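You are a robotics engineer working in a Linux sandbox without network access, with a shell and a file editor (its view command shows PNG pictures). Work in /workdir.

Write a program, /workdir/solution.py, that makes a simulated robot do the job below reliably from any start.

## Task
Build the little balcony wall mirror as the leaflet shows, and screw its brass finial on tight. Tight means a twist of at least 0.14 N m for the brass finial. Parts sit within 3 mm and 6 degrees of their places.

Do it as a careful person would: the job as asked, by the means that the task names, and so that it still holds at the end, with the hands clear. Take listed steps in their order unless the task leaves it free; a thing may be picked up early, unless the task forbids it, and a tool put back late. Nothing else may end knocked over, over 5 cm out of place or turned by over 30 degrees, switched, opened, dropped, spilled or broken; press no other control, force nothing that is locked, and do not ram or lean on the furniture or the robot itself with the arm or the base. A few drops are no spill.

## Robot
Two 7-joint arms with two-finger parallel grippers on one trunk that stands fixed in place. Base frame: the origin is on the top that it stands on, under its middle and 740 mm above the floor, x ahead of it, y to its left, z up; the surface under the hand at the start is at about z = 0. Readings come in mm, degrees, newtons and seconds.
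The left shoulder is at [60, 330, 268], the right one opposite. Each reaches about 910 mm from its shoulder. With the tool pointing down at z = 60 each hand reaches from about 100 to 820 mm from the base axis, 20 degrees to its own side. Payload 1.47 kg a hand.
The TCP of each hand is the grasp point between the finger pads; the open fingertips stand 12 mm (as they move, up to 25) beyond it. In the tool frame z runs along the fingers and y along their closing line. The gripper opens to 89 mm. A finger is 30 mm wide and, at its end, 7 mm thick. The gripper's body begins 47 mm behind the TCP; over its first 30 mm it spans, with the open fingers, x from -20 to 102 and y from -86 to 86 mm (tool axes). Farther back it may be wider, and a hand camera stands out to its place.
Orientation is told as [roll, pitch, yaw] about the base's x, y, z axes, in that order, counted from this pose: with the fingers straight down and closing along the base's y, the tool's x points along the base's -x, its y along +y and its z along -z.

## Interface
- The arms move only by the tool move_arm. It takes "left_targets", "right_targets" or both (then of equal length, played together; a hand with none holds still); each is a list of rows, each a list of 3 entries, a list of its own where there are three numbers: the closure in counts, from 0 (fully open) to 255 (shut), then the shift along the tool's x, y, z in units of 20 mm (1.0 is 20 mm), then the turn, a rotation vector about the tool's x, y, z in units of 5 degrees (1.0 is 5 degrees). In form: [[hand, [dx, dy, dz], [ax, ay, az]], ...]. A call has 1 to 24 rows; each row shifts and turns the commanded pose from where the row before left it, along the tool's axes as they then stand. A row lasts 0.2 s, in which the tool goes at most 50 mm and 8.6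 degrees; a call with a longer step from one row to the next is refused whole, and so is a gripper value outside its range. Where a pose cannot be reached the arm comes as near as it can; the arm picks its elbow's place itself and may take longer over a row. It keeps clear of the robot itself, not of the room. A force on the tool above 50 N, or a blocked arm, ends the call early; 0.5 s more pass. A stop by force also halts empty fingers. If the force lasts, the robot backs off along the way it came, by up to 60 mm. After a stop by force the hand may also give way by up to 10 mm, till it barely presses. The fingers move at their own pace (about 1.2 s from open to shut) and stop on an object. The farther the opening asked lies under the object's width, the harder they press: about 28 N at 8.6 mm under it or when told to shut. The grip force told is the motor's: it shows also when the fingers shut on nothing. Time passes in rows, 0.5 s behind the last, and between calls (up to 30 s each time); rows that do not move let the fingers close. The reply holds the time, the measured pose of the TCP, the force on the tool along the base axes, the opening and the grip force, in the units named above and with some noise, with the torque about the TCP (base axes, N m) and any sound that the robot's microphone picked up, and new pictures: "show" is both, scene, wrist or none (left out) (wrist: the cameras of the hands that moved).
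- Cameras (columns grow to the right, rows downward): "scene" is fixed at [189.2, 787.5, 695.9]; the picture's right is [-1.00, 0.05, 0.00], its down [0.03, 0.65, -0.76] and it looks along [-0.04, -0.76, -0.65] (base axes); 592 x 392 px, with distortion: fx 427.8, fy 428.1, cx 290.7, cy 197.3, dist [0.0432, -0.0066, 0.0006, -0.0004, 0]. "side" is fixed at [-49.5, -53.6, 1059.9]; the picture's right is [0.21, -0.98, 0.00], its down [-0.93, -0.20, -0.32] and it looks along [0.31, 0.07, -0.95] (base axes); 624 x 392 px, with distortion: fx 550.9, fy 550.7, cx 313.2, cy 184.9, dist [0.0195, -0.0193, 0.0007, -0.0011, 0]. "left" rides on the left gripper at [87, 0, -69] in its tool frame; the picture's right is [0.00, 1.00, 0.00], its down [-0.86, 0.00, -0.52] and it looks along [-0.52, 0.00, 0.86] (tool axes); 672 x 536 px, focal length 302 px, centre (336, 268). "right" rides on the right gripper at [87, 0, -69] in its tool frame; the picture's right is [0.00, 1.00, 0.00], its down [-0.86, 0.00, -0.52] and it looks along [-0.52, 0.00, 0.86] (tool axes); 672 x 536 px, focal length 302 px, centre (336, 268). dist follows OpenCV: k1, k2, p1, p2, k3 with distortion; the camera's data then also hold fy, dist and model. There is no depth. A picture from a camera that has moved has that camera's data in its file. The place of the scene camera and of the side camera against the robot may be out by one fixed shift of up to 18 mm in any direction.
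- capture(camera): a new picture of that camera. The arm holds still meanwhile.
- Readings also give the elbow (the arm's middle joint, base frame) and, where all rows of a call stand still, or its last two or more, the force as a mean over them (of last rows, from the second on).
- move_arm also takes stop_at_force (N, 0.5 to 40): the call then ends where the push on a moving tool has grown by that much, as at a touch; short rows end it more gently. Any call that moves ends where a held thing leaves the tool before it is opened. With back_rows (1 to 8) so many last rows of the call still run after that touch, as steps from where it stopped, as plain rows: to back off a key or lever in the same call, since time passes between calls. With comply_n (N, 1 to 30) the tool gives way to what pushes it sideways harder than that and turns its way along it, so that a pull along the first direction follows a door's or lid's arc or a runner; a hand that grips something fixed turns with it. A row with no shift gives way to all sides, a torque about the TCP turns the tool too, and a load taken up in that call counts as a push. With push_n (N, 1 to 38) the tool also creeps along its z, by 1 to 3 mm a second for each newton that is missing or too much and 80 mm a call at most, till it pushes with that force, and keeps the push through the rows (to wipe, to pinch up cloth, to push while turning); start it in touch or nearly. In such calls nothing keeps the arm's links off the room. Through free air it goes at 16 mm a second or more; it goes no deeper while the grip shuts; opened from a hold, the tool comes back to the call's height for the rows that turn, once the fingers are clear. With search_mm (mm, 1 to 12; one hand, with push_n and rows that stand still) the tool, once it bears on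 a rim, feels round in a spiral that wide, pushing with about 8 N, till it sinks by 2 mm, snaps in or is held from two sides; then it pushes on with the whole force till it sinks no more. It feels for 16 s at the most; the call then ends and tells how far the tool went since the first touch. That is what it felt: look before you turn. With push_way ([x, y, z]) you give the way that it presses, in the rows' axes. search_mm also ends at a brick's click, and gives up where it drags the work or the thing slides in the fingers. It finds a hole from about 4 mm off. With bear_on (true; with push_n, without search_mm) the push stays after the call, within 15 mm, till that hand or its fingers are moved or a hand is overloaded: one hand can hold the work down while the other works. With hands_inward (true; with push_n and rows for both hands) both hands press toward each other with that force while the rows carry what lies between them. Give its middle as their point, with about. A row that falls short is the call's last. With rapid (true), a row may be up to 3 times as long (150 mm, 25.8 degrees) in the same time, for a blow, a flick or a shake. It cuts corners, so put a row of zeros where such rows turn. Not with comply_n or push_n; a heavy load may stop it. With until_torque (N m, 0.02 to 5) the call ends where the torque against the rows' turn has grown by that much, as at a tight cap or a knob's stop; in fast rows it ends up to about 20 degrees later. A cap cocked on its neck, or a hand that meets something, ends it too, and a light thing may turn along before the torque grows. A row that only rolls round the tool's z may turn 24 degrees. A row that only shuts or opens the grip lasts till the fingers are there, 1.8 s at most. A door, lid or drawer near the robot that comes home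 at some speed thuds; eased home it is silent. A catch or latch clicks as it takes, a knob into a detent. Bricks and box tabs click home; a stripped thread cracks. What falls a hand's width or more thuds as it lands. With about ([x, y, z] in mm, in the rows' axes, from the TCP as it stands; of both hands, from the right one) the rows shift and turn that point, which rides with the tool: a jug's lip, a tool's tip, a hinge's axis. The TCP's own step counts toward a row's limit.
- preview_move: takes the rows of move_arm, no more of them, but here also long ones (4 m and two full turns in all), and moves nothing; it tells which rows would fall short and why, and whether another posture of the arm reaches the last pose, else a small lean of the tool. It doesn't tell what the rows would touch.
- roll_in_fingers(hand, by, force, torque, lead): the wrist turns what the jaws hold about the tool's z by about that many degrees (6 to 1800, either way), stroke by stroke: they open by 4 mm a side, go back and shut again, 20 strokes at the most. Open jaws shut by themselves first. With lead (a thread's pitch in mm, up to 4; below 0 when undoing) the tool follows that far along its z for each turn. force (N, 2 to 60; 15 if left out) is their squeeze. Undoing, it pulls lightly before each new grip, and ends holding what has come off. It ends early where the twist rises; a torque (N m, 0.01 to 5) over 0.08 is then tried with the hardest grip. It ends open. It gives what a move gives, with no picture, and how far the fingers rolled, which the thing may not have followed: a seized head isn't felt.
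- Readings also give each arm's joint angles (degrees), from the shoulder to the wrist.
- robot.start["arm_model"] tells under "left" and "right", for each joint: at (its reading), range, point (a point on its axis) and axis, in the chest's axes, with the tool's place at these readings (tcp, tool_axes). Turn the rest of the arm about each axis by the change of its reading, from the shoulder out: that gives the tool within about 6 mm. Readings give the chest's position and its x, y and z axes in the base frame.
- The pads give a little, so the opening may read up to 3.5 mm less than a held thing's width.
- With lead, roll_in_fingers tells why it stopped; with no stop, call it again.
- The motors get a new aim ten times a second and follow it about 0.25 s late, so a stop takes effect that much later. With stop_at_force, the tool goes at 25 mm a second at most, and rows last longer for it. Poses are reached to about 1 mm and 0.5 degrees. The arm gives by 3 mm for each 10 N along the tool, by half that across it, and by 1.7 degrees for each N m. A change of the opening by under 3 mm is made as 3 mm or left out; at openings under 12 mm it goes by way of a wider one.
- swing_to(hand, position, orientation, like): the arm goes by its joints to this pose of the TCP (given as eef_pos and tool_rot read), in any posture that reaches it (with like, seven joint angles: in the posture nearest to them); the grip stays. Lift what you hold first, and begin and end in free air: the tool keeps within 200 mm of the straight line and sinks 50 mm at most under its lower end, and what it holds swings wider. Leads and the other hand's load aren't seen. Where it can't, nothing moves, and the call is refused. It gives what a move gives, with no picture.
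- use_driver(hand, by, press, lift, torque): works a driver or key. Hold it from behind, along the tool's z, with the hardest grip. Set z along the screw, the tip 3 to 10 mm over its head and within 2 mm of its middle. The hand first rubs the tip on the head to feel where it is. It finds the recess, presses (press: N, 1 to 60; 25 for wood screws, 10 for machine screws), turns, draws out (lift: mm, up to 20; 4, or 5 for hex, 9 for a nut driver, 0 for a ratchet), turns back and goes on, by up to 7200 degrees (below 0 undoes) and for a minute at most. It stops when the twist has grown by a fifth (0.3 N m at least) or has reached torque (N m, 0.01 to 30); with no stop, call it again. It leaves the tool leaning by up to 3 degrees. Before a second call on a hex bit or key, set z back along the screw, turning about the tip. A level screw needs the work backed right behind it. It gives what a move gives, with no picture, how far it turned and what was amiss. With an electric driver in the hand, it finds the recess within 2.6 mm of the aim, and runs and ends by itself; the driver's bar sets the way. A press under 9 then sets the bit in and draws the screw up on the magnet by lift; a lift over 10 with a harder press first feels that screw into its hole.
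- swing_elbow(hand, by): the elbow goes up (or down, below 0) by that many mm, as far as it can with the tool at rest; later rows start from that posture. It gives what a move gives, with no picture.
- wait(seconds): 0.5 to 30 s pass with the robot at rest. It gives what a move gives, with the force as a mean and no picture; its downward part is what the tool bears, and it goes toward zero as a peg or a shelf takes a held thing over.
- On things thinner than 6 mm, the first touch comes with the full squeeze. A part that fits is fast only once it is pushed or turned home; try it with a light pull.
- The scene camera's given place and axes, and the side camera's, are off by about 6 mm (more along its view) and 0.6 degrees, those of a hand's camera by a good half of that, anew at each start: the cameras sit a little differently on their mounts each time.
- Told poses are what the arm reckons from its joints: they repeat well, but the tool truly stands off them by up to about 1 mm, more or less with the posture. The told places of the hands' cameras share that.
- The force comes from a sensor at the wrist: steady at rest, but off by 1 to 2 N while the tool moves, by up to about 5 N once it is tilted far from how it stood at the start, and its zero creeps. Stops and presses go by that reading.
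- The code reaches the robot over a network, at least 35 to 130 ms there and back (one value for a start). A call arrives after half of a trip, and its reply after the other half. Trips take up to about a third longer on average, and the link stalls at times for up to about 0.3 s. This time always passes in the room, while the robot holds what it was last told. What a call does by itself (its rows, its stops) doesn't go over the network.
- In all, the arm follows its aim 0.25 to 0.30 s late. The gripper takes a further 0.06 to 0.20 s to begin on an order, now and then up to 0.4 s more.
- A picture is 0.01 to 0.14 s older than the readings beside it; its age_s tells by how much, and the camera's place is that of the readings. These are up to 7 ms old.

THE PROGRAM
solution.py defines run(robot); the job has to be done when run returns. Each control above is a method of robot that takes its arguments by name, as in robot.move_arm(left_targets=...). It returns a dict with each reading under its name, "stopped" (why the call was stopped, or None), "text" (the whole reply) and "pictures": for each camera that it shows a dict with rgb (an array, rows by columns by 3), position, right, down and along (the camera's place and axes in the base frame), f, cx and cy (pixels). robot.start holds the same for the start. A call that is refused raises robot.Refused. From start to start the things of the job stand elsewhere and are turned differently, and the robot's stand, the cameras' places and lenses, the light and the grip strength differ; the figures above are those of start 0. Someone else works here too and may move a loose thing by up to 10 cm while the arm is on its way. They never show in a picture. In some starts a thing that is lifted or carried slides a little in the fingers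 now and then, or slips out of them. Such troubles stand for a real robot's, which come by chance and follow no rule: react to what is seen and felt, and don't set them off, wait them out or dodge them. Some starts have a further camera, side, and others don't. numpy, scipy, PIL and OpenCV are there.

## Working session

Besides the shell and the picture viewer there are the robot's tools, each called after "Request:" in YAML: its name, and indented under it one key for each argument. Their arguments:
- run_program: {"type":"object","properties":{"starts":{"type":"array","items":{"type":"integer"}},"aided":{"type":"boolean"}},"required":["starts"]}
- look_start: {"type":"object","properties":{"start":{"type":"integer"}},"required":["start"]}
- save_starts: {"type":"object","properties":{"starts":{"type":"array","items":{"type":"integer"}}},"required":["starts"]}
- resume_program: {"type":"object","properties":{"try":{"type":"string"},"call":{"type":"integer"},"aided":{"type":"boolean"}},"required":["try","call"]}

Start 0 reads:
time: 0.0
left_eef_pos: [412.3, 210.2, 298.0]
left_tool_rot: [0.0, 0.1, 0.1]
left_force: [0.0, 0.0, 0.0]
left_torque: [0.0, 0.0, 0.0]
left_finger_gap: 88.7
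left_gripper_force: 0.0
left_joint angles: [37.9, -21.7, -16.2, 126.0, -6.1, 75.1, -155.5]
left_elbow: [20.0, 378.9, 558.9]
right_eef_pos: [435.9, -155.6, 281.6]
right_tool_rot: [0.0, 0.0, 0.1]
right_force: [0.0, 0.0, 0.0]
right_torque: [0.0, 0.0, 0.0]
right_finger_gap: 88.7
right_gripper_force: 0.1
right_joint angles: [83.1, -20.8, -50.7, 120.6, -16.6, 73.6, -140.9]
right_elbow: [92.3, -407.1, 553.9]
chest position: [-0.1, 0.0, 268.1]
chest axes: [[1.0, 0.0004, 0.0], [-0.0004, 1.0, 0.0], [0.0, 0.0, 1.0]]
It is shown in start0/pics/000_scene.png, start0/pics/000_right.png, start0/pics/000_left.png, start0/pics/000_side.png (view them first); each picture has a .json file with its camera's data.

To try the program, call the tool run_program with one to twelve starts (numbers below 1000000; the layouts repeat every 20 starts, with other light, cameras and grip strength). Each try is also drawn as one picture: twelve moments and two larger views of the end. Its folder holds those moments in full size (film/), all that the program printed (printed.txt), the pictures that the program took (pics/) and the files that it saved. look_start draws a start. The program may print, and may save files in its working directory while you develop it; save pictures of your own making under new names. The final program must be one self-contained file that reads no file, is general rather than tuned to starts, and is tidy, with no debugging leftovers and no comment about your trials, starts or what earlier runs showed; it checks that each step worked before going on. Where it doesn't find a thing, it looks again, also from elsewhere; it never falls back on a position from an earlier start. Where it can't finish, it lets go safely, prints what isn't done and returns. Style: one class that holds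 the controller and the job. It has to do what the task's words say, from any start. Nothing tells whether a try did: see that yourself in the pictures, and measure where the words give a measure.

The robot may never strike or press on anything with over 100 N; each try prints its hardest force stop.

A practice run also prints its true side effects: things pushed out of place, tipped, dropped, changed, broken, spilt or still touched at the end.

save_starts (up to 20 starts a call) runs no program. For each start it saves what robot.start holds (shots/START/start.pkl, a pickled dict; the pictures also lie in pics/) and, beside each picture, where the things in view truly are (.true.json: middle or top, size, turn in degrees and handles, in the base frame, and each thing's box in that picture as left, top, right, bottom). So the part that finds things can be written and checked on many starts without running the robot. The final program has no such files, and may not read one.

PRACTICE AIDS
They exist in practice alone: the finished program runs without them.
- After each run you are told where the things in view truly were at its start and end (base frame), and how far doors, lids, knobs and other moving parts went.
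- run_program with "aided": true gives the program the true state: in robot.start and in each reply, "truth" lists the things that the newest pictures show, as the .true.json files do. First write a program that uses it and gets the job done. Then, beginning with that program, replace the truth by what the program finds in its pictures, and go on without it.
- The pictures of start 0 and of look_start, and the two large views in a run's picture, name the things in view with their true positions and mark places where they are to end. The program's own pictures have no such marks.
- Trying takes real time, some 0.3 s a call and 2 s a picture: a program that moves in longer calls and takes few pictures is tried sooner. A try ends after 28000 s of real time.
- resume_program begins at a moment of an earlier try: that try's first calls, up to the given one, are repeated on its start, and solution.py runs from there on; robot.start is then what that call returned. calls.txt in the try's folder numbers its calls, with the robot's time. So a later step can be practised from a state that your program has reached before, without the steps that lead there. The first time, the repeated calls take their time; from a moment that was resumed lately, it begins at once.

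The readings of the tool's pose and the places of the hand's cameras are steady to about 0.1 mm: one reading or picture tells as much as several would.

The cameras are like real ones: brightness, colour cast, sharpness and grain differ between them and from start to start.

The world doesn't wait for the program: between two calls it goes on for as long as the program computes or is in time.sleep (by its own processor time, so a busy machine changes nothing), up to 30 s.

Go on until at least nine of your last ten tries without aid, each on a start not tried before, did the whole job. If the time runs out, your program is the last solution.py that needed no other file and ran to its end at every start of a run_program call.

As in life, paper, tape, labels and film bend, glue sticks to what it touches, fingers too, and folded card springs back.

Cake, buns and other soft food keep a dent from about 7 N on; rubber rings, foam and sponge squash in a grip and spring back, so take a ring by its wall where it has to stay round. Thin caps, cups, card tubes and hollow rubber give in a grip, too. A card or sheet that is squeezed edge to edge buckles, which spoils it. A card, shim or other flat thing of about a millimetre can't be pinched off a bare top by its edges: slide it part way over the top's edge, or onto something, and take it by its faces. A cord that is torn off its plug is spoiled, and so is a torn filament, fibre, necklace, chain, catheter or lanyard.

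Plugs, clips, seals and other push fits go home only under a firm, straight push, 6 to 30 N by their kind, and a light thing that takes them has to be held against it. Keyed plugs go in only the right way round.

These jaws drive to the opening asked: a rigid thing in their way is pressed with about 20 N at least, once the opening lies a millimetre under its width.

```bash
cd /workdir; ls -laR . | head -50; cat start0/pics/*.json
```

```text
.:
total 16
drwxr-xr-x  4 agent agent 4096 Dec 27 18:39 .
drwxr-xr-x 22 root  root  4096 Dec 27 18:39 ..
drwxr-xr-x  2 agent agent 4096 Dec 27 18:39 pics
drwxr-xr-x  3 agent agent 4096 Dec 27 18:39 start0

./pics:
total 8
drwxr-xr-x 2 agent agent 4096 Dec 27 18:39 .
drwxr-xr-x 4 agent agent 4096 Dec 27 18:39 ..

./start0:
total 12
drwxr-xr-x 3 agent agent 4096 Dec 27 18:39 .
drwxr-xr-x 4 agent agent 4096 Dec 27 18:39 ..
drwxr-xr-x 2 agent agent 4096 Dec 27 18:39 pics

./start0/pics:
total 1680
drwxr-xr-x 2 agent agent   4096 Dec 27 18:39 .
drwxr-xr-x 3 agent agent   4096 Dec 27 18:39 ..
-rw-r--r-- 1 agent agent    191 Jan  1  1970 000_left.json
-rw-r--r-- 1 agent agent 536611 Jan  1  1970 000_left.png
-rw-r--r-- 1 agent agent    189 Jan  1  1970 000_right.json
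-rw-r--r-- 1 agent agent 426626 Jan  1  1970 000_right.png
-rw-r--r-- 1 agent agent    274 Jan  1  1970 000_scene.json
-rw-r--r-- 1 agent agent 342226 Jan  1  1970 000_scene.png
-rw-r--r-- 1 agent agent    274 Jan  1  1970 000_side.json
-rw-r--r-- 1 agent agent 378267 Jan  1  1970 000_side.png
{"position": [326.3, 211.4, 368.8], "right": [-0.002, 1.0, 0.0002], "down": [0.8565, 0.0016, 0.5162], "along": [0.5162, 0.0012, -0.8565], "f": 302.4, "cx": 336.0, "cy": 268.0, "age_s": 0.022}{"position": [350.2, -155.6, 351.0], "right": [-0.0022, 1.0, 0.0009], "down": [0.856, 0.0015, 0.517], "along": [0.517, 0.0019, -0.856], "f": 302.4, "cx": 336.0, "cy": 268.0, "age_s": 0.018}{"position": [189.2, 787.5, 695.9], "right": [-0.9988, 0.0483, 0.0], "down": [0.0315, 0.6507, -0.7587], "along": [-0.0366, -0.7578, -0.6514], "f": 427.8, "cx": 290.7, "cy": 197.3, "fy": 428.1, "dist": [0.0432, -0.0066, 0.0006, -0.0004, 0], "model": "radial", "age_s": 0.045}{"position": [-49.5, -53.6, 1059.9], "right": [0.2126, -0.9771, 0.0], "down": [-0.9254, -0.2014, -0.321], "along": [0.3137, 0.0683, -0.9471], "f": 550.9, "cx": 313.2, "cy": 184.9, "fy": 550.7, "dist": [0.0195, -0.0193, 0.0007, -0.0011, 0], "model": "radial", "age_s": 0.037}
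```

View /workdir/start0/pics/000_scene.png

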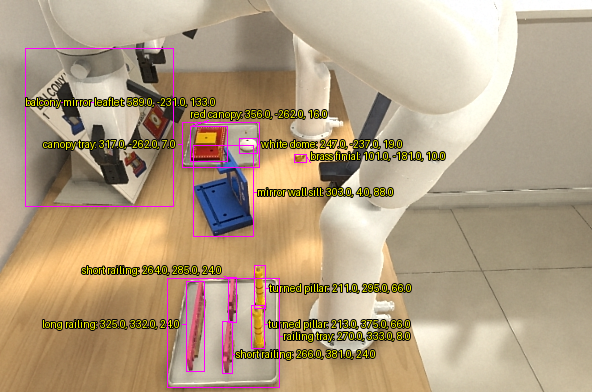

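View /workdir/start0/pics/000_right.png

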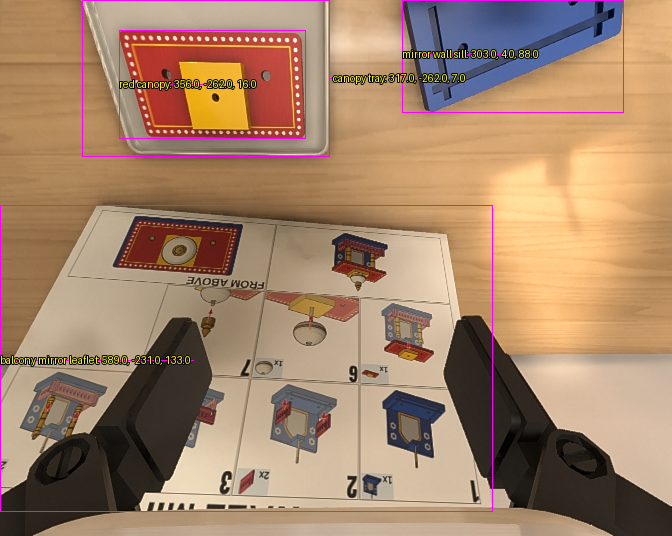

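View /workdir/start0/pics/000_left.png

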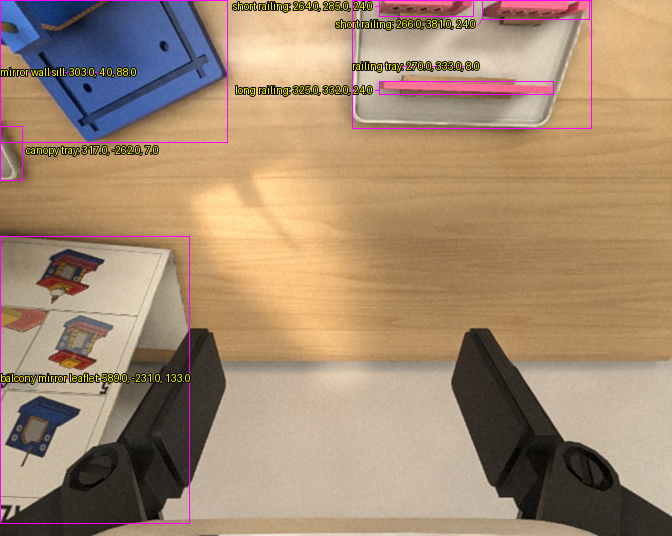

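View /workdir/start0/pics/000_side.png

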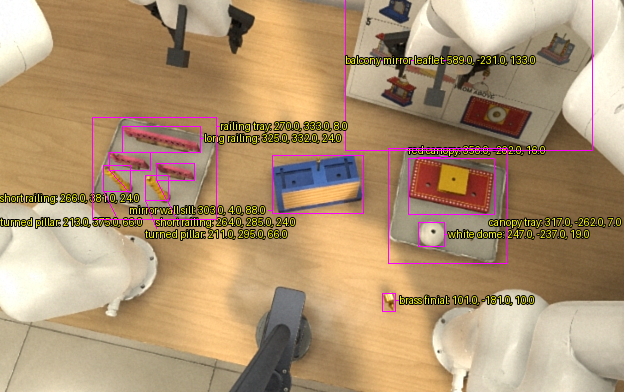

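Request:
save_starts:
  starts: [0,1,2,3,4,5,6,7,8,9,10,11,12,13,14,15,16,17,18,19]

```text
shots/0: start.pkl, pics/000_scene.true.json, pics/000_right.true.json, pics/000_left.true.json, pics/000_side.true.json
shots/1: start.pkl, pics/000_scene.true.json, pics/000_right.true.json, pics/000_left.true.json, pics/000_side.true.json
shots/2: start.pkl, pics/000_scene.true.json, pics/000_right.true.json, pics/000_left.true.json, pics/000_side.true.json
shots/3: start.pkl, pics/000_scene.true.json, pics/000_right.true.json, pics/000_left.true.json, pics/000_side.true.json
shots/4: start.pkl, pics/000_scene.true.json, pics/000_right.true.json, pics/000_left.true.json, pics/000_side.true.json
shots/5: start.pkl, pics/000_scene.true.json, pics/000_right.true.json, pics/000_left.true.json, pics/000_side.true.json
shots/6: start.pkl, pics/000_scene.true.json, pics/000_right.true.json, pics/000_left.true.json, pics/000_side.true.json
shots/7: start.pkl, pics/000_scene.true.json, pics/000_right.true.json, pics/000_left.true.json, pics/000_side.true.json
shots/8: start.pkl, pics/000_scene.true.json, pics/000_right.true.json, pics/000_left.true.json, pics/000_side.true.json
shots/9: start.pkl, pics/000_scene.true.json, pics/000_right.true.json, pics/000_left.true.json, pics/000_side.true.json
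shots/10: start.pkl, pics/000_scene.true.json, pics/000_right.true.json, pics/000_left.true.json, pics/000_side.true.json
shots/11: start.pkl, pics/000_scene.true.json, pics/000_right.true.json, pics/000_left.true.json, pics/000_side.true.json
shots/12: start.pkl, pics/000_scene.true.json, pics/000_right.true.json, pics/000_left.true.json, pics/000_side.true.json
shots/13: start.pkl, pics/000_scene.true.json, pics/000_right.true.json, pics/000_left.true.json, pics/000_side.true.json
shots/14: start.pkl, pics/000_scene.true.json, pics/000_right.true.json, pics/000_left.true.json, pics/000_side.true.json
shots/15: start.pkl, pics/000_scene.true.json, pics/000_right.true.json, pics/000_left.true.json, pics/000_side.true.json
shots/16: start.pkl, pics/000_scene.true.json, pics/000_right.true.json, pics/000_left.true.json, pics/000_side.true.json
shots/17: start.pkl, pics/000_scene.true.json, pics/000_right.true.json, pics/000_left.true.json, pics/000_side.true.json
shots/18: start.pkl, pics/000_scene.true.json, pics/000_right.true.json, pics/000_left.true.json, pics/000_side.true.json
shots/19: start.pkl, pics/000_scene.true.json, pics/000_right.true.json, pics/000_left.true.json, pics/000_side.true.json
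```

```bash
cd /workdir; ls -R shots/0; for f in shots/0/pics/*.true.json; do echo $f; cat $f; echo; done; python3 -c "
import pickle
d=pickle.load(open('shots/0/start.pkl','rb'))
for k,v in d.items():
    if k=='pictures':
        for c,p in v.items(): print(c,{a:(b if a!='rgb' else b.shape) for a,b in p.items()})
    else: print(k,v)
"; nproc; free -g; python3 -V; python3 -c "import cv2,scipy,numpy;print(cv2.__version__,scipy.__version__,numpy.__version__)"; pip list 2>/dev/null
```

```text
shots/0:
pics
start.pkl

shots/0/pics:
000_left.json
000_left.png
000_left.true.json
000_right.json
000_right.png
000_right.true.json
000_scene.json
000_scene.png
000_scene.true.json
000_side.json
000_side.png
000_side.true.json
shots/0/pics/000_left.true.json
{"time_s": 0.0, "things": [{"name": "mirror wall sill", "centre": [303.0, 4.0, 88.0], "size": [170.0, 94.0, 176.0], "yaw": 111.0, "tilt": 0, "foot_top_z": [0.0, 176.0], "box": [0, 0, 227, 142]}, {"name": "short railing", "centre": [266.0, 381.0, 24.0], "size": [72.0, 6.0, 38.0], "yaw": -91.0, "tilt": 0, "foot_top_z": [5.0, 43.0], "box": [482, 0, 589, 19]}, {"name": "short railing", "centre": [264.0, 285.0, 24.0], "size": [72.0, 6.0, 38.0], "yaw": -91.0, "tilt": 0, "foot_top_z": [5.0, 43.0], "box": [379, 0, 473, 16]}, {"name": "long railing", "centre": [325.0, 332.0, 24.0], "size": [156.0, 6.0, 38.0], "yaw": -91.0, "tilt": 0, "foot_top_z": [5.0, 43.0], "box": [379, 81, 553, 94]}, {"name": "turned pillar", "centre": [213.0, 375.0, 66.0], "size": [17.0, 17.0, 118.0], "yaw": -91.0, "tilt": 0, "foot_top_z": [7.0, 125.0]}, {"name": "turned pillar", "centre": [211.0, 295.0, 66.0], "size": [17.0, 17.0, 118.0], "yaw": -91.0, "tilt": 0, "foot_top_z": [7.0, 125.0]}, {"name": "red canopy", "centre": [356.0, -262.0, 16.0], "size": [160.0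, 86.0, 22.0], "yaw": -91.0, "tilt": 0, "foot_top_z": [5.0, 27.0]}, {"name": "white dome", "centre": [247.0, -237.0, 19.0], "size": [51.0, 51.0, 28.0], "yaw": 76.0, "tilt": 0, "foot_top_z": [5.0, 33.0]}, {"name": "brass finial", "centre": [101.0, -181.0, 10.0], "size": [21.0, 21.0, 32.0], "yaw": -151.0, "tilt": 90, "foot_top_z": [0.0, 21.0]}, {"name": "balcony mirror leaflet", "centre": [589.0, -231.0, 133.0], "size": [420.0, 193.0, 265.0], "yaw": -95.0, "tilt": 0, "foot_top_z": [0.0, 265.0], "box": [0, 236, 189, 523]}, {"name": "canopy tray", "centre": [317.0, -262.0, 7.0], "size": [210.0, 200.0, 13.0], "yaw": -91.0, "tilt": 0, "foot_top_z": [0.0, 13.0], "box": [0, 126, 22, 180]}, {"name": "railing tray", "centre": [270.0, 333.0, 8.0], "size": [210.0, 180.0, 16.0], "yaw": -91.0, "tilt": 0, "foot_top_z": [0.0, 16.0], "box": [352, 0, 591, 128]}]}
shots/0/pics/000_right.true.json
{"time_s": 0.0, "things": [{"name": "mirror wall sill", "centre": [303.0, 4.0, 88.0], "size": [170.0, 94.0, 176.0], "yaw": 111.0, "tilt": 0, "foot_top_z": [0.0, 176.0], "box": [402, 0, 623, 112]}, {"name": "short railing", "centre": [266.0, 381.0, 24.0], "size": [72.0, 6.0, 38.0], "yaw": -91.0, "tilt": 0, "foot_top_z": [5.0, 43.0]}, {"name": "short railing", "centre": [264.0, 285.0, 24.0], "size": [72.0, 6.0, 38.0], "yaw": -91.0, "tilt": 0, "foot_top_z": [5.0, 43.0]}, {"name": "long railing", "centre": [325.0, 332.0, 24.0], "size": [156.0, 6.0, 38.0], "yaw": -91.0, "tilt": 0, "foot_top_z": [5.0, 43.0]}, {"name": "turned pillar", "centre": [213.0, 375.0, 66.0], "size": [17.0, 17.0, 118.0], "yaw": -91.0, "tilt": 0, "foot_top_z": [7.0, 125.0]}, {"name": "turned pillar", "centre": [211.0, 295.0, 66.0], "size": [17.0, 17.0, 118.0], "yaw": -91.0, "tilt": 0, "foot_top_z": [7.0, 125.0]}, {"name": "red canopy",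 "centre": [356.0, -262.0, 16.0], "size": [160.0, 86.0, 22.0], "yaw": -91.0, "tilt": 0, "foot_top_z": [5.0, 27.0], "box": [119, 30, 305, 138]}, {"name": "white dome", "centre": [247.0, -237.0, 19.0], "size": [51.0, 51.0, 28.0], "yaw": 76.0, "tilt": 0, "foot_top_z": [5.0, 33.0]}, {"name": "brass finial", "centre": [101.0, -181.0, 10.0], "size": [21.0, 21.0, 32.0], "yaw": -151.0, "tilt": 90, "foot_top_z": [0.0, 21.0]}, {"name": "balcony mirror leaflet", "centre": [589.0, -231.0, 133.0], "size": [420.0, 193.0, 265.0], "yaw": -95.0, "tilt": 0, "foot_top_z": [0.0, 265.0], "box": [0, 205, 492, 511]}, {"name": "canopy tray", "centre": [317.0, -262.0, 7.0], "size": [210.0, 200.0, 13.0], "yaw": -91.0, "tilt": 0, "foot_top_z": [0.0, 13.0], "box": [82, 0, 329, 156]}, {"name": "railing tray", "centre": [270.0, 333.0, 8.0], "size": [210.0, 180.0, 16.0], "yaw": -91.0, "tilt": 0, "foot_top_z": [0.0, 16.0]}]}
shots/0/pics/000_scene.true.json
{"time_s": 0.0, "things": [{"name": "mirror wall sill", "centre": [303.0, 4.0, 88.0], "size": [170.0, 94.0, 176.0], "yaw": 111.0, "tilt": 0, "foot_top_z": [0.0, 176.0], "box": [193, 145, 253, 236]}, {"name": "short railing", "centre": [266.0, 381.0, 24.0], "size": [72.0, 6.0, 38.0], "yaw": -91.0, "tilt": 0, "foot_top_z": [5.0, 43.0], "box": [222, 321, 232, 373]}, {"name": "short railing", "centre": [264.0, 285.0, 24.0], "size": [72.0, 6.0, 38.0], "yaw": -91.0, "tilt": 0, "foot_top_z": [5.0, 43.0], "box": [228, 277, 236, 322]}, {"name": "long railing", "centre": [325.0, 332.0, 24.0], "size": [156.0, 6.0, 38.0], "yaw": -91.0, "tilt": 0, "foot_top_z": [5.0, 43.0], "box": [186, 281, 204, 371]}, {"name": "turned pillar", "centre": [213.0, 375.0, 66.0], "size": [17.0, 17.0, 118.0], "yaw": -91.0, "tilt": 0, "foot_top_z": [7.0, 125.0], "box": [251, 305, 264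, 348]}, {"name": "turned pillar", "centre": [211.0, 295.0, 66.0], "size": [17.0, 17.0, 118.0], "yaw": -91.0, "tilt": 0, "foot_top_z": [7.0, 125.0], "box": [254, 265, 265, 308]}, {"name": "red canopy", "centre": [356.0, -262.0, 16.0], "size": [160.0, 86.0, 22.0], "yaw": -91.0, "tilt": 0, "foot_top_z": [5.0, 27.0], "box": [190, 126, 227, 161]}, {"name": "white dome", "centre": [247.0, -237.0, 19.0], "size": [51.0, 51.0, 28.0], "yaw": 76.0, "tilt": 0, "foot_top_z": [5.0, 33.0], "box": [239, 138, 257, 153]}, {"name": "brass finial", "centre": [101.0, -181.0, 10.0], "size": [21.0, 21.0, 32.0], "yaw": -151.0, "tilt": 90, "foot_top_z": [0.0, 21.0], "box": [294, 154, 306, 162]}, {"name": "balcony mirror leaflet", "centre": [589.0, -231.0, 133.0], "size": [420.0, 193.0, 265.0], "yaw": -95.0, "tilt": 0, "foot_top_z": [0.0, 265.0], "box": [25, 48, 173, 206]}, {"name": "canopy tray", "centre": [317.0, -262.0, 7.0], "size": [210.0, 200.0, 13.0], "yaw": -91.0, "tilt": 0, "foot_top_z": [0.0, 13.0], "box": [182, 122, 259, 167]}, {"name": "railing tray", "centre": [270.0, 333.0, 8.0], "size": [210.0, 180.0, 16.0], "yaw": -91.0, "tilt": 0, "foot_top_z": [0.0, 16.0], "box": [167, 278, 279, 387]}]}
shots/0/pics/000_side.true.json
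{"time_s": 0.0, "things": [{"name": "mirror wall sill", "centre": [303.0, 4.0, 88.0], "size": [170.0, 94.0, 176.0], "yaw": 111.0, "tilt": 0, "foot_top_z": [0.0, 176.0], "box": [272, 155, 363, 213]}, {"name": "short railing", "centre": [266.0, 381.0, 24.0], "size": [72.0, 6.0, 38.0], "yaw": -91.0, "tilt": 0, "foot_top_z": [5.0, 43.0], "box": [109, 152, 150, 170]}, {"name": "short railing", "centre": [264.0, 285.0, 24.0], "size": [72.0, 6.0, 38.0], "yaw": -91.0, "tilt": 0, "foot_top_z": [5.0, 43.0], "box": [156, 163, 194, 180]}, {"name": "long railing", "centre": [325.0, 332.0, 24.0], "size": [156.0, 6.0, 38.0], "yaw": -91.0, "tilt": 0, "foot_top_z": [5.0, 43.0], "box": [122, 126, 200, 152]}, {"name": "turned pillar", "centre": [213.0, 375.0, 66.0], "size": [17.0, 17.0, 118.0], "yaw": -91.0, "tilt": 0, "foot_top_z": [7.0, 125.0], "box": [103, 165, 130, 191]}, {"name": "turned pillar", "centre": [211.0, 295.0, 66.0], "size": [17.0, 17.0, 118.0], "yaw": -91.0, "tilt": 0, "foot_top_z": [7.0, 125.0], "box": [145, 175, 168, 200]}, {"name": "red canopy", "centre": [356.0, -262.0, 16.0], "size": [160.0, 86.0, 22.0], "yaw": -91.0, "tilt": 0, "foot_top_z": [5.0, 27.0], "box": [408, 158, 494, 214]}, {"name": "white dome", "centre": [247.0, -237.0, 19.0], "size": [51.0, 51.0, 28.0], "yaw": 76.0, "tilt": 0, "foot_top_z": [5.0, 33.0], "box": [418, 222, 444, 246]}, {"name": "brass finial", "centre": [101.0, -181.0, 10.0], "size": [21.0, 21.0, 32.0], "yaw": -151.0, "tilt": 90, "foot_top_z": [0.0, 21.0], "box": [382, 293, 395, 311]}, {"name": "balcony mirror leaflet", "centre": [589.0, -231.0, 133.0], "size": [420.0, 193.0, 265.0], "yaw": -95.0, "tilt": 0, "foot_top_z": [0.0, 265.0], "box": [345, -24, 592, 150]}, {"name": "canopy tray", "centre": [317.0, -262.0, 7.0], "size": [210.0, 200.0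, 13.0], "yaw": -91.0, "tilt": 0, "foot_top_z": [0.0, 13.0], "box": [388, 148, 507, 263]}, {"name": "railing tray", "centre": [270.0, 333.0, 8.0], "size": [210.0, 180.0, 16.0], "yaw": -91.0, "tilt": 0, "foot_top_z": [0.0, 16.0], "box": [92, 117, 216, 219]}]}
stopped None
text time: 0.0
left_eef_pos: [412.3, 210.2, 298.0]
left_tool_rot: [0.0, 0.1, 0.1]
left_force: [0.0, 0.0, 0.0]
left_torque: [0.0, 0.0, 0.0]
left_finger_gap: 88.7
left_gripper_force: 0.0
left_joint angles: [37.9, -21.7, -16.2, 126.0, -6.1, 75.1, -155.5]
left_elbow: [20.0, 378.9, 558.9]
right_eef_pos: [435.9, -155.6, 281.6]
right_tool_rot: [0.0, 0.0, 0.1]
right_force: [0.0, 0.0, 0.0]
right_torque: [0.0, 0.0, 0.0]
right_finger_gap: 88.7
right_gripper_force: 0.1
right_joint angles: [83.1, -20.8, -50.7, 120.6, -16.6, 73.6, -140.9]
right_elbow: [92.3, -407.1, 553.9]
chest position: [-0.1, 0.0, 268.1]
chest axes: [[1.0, 0.0004, 0.0], [-0.0004, 1.0, 0.0], [0.0, 0.0, 1.0]]
time 0.0
left_eef_pos [412.3, 210.2, 298.0]
left_tool_rot [0.0, 0.1, 0.1]
left_force [0.0, 0.0, 0.0]
left_torque [0.0, 0.0, 0.0]
left_finger_gap 88.7
left_gripper_force 0.0
left_joint angles [37.9, -21.7, -16.2, 126.0, -6.1, 75.1, -155.5]
left_elbow [20.0, 378.9, 558.9]
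right_eef_pos [435.9, -155.6, 281.6]
right_tool_rot [0.0, 0.0, 0.1]
right_force [0.0, 0.0, 0.0]
right_torque [0.0, 0.0, 0.0]
right_finger_gap 88.7
right_gripper_force 0.1
right_joint angles [83.1, -20.8, -50.7, 120.6, -16.6, 73.6, -140.9]
right_elbow [92.3, -407.1, 553.9]
chest position [-0.1, 0.0, 268.1]
chest axes [[1.0, 0.0004, 0.0], [-0.0004, 1.0, 0.0], [0.0, 0.0, 1.0]]
scene {'position': array([189.2, 787.5, 695.9]), 'right': array([-0.9988,  0.0483,  0.    ]), 'down': array([ 0.0315,  0.6507, -0.7587]), 'along': array([-0.0366, -0.7578, -0.6514]), 'f': 427.8, 'cx': 290.7, 'cy': 197.3, 'fy': 428.1, 'dist': array([ 0.0432, -0.0066,  0.0006, -0.0004,  0.    ]), 'model': 'radial', 'age_s': 0.045, 'rgb': (392, 592, 3)}
right {'position': array([ 350.2, -155.6,  351. ]), 'right': array([-2.2e-03,  1.0e+00,  9.0e-04]), 'down': array([0.856 , 0.0015, 0.517 ]), 'along': array([ 0.517 ,  0.0019, -0.856 ]), 'f': 302.4, 'cx': 336.0, 'cy': 268.0, 'age_s': 0.018, 'rgb': (536, 672, 3)}
left {'position': array([326.3, 211.4, 368.8]), 'right': array([-2.e-03,  1.e+00,  2.e-04]), 'down': array([0.8565, 0.0016, 0.5162]), 'along': array([ 0.5162,  0.0012, -0.8565]), 'f': 302.4, 'cx': 336.0, 'cy': 268.0, 'age_s': 0.022, 'rgb': (536, 672, 3)}
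side {'position': array([ -49.5,  -53.6, 1059.9]), 'right': array([ 0.2126, -0.9771,  0.    ]), 'down': array([-0.9254, -0.2014, -0.321 ]), 'along': array([ 0.3137,  0.0683, -0.9471]), 'f': 550.9, 'cx': 313.2, 'cy': 184.9, 'fy': 550.7, 'dist': array([ 0.0195, -0.0193,  0.0007, -0.0011,  0.    ]), 'model': 'radial', 'age_s': 0.037, 'rgb': (392, 624, 3)}
arm_model {'left': {'at': [37.94, -21.7, -16.18, 125.96, -6.07, 75.08, -155.53], 'range': [[-175.0, 175.0], [-116.0, 118.0], [-175.0, 175.0], [-3.0, 181.0], [-175.0, 175.0], [-95.0, 178.0], [-175.0, 175.0]], 'point': [[60.0, 330.0, 0.0], [60.0, 330.0, 0.0], [-25.4, 396.6, 272.3], [20.5, 379.4, 290.9], [343.3, 241.8, 276.9], [343.3, 241.8, 276.9], [412.4, 210.3, 179.9]], 'axis': [[0.0, 0.0, -1.0], [0.6149, 0.7886, 0.0], [0.2916, -0.2274, -0.9291], [0.3863, 0.9166, -0.1031], [-0.8796, 0.3997, 0.2581], [0.4135, 0.9105, -0.0009], [0.001, 0.0006, 1.0]], 'slides': [False, False, False, False, False, False, False], 'tcp': [412.2, 210.2, 30.1], 'tool_axes': [[-1.0, -0.0008, 0.001], [-0.0008, 1.0, -0.0006], [-0.001, -0.0006, -1.0]]}, 'right': {'at': [83.15, -20.76, -50.73, 120.55, -16.63, 73.61, -140.91], 'range': [[-175.0, 175.0], [-116.0, 118.0], [-175.0, 175.0], [-3.0, 181.0], [-175.0, 175.0], [-95.0, 178.0], [-175.0, 175.0]], 'point': [[60.0, -330.0, 0.0], [60.0, -330.0, 0.0], [47.6, -433.1, 274.0], [91.7, -407.1, 285.8], [376.8, -203.7, 260.4], [376.8, -203.7, 260.4], [435.8, -155.8, 163.4]], 'axis': [[0.0, 0.0, 1.0], [-0.9929, 0.1193, 0.0], [-0.0423, -0.352, 0.9351], [-0.5421, 0.7942, 0.2744], [0.7442, 0.6055, -0.2821], [-0.6311, 0.7757, -0.0002], [0.0002, -0.0001, -1.0]], 'slides': [False, False, False, False, False, False, False], 'tcp': [435.8, -155.8, 13.6], 'tool_axes': [[-1.0, -0.0008, -0.0002], [-0.0008, 1.0, -0.0001],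 [0.0002, -0.0001, -1.0]]}}
2
               total        used        free      shared  buff/cache   available
Mem:               3           0           3           0           0           3
Swap:              0           0           0
Python 3.13.15
4.12.0 1.16.1 2.3.5
```

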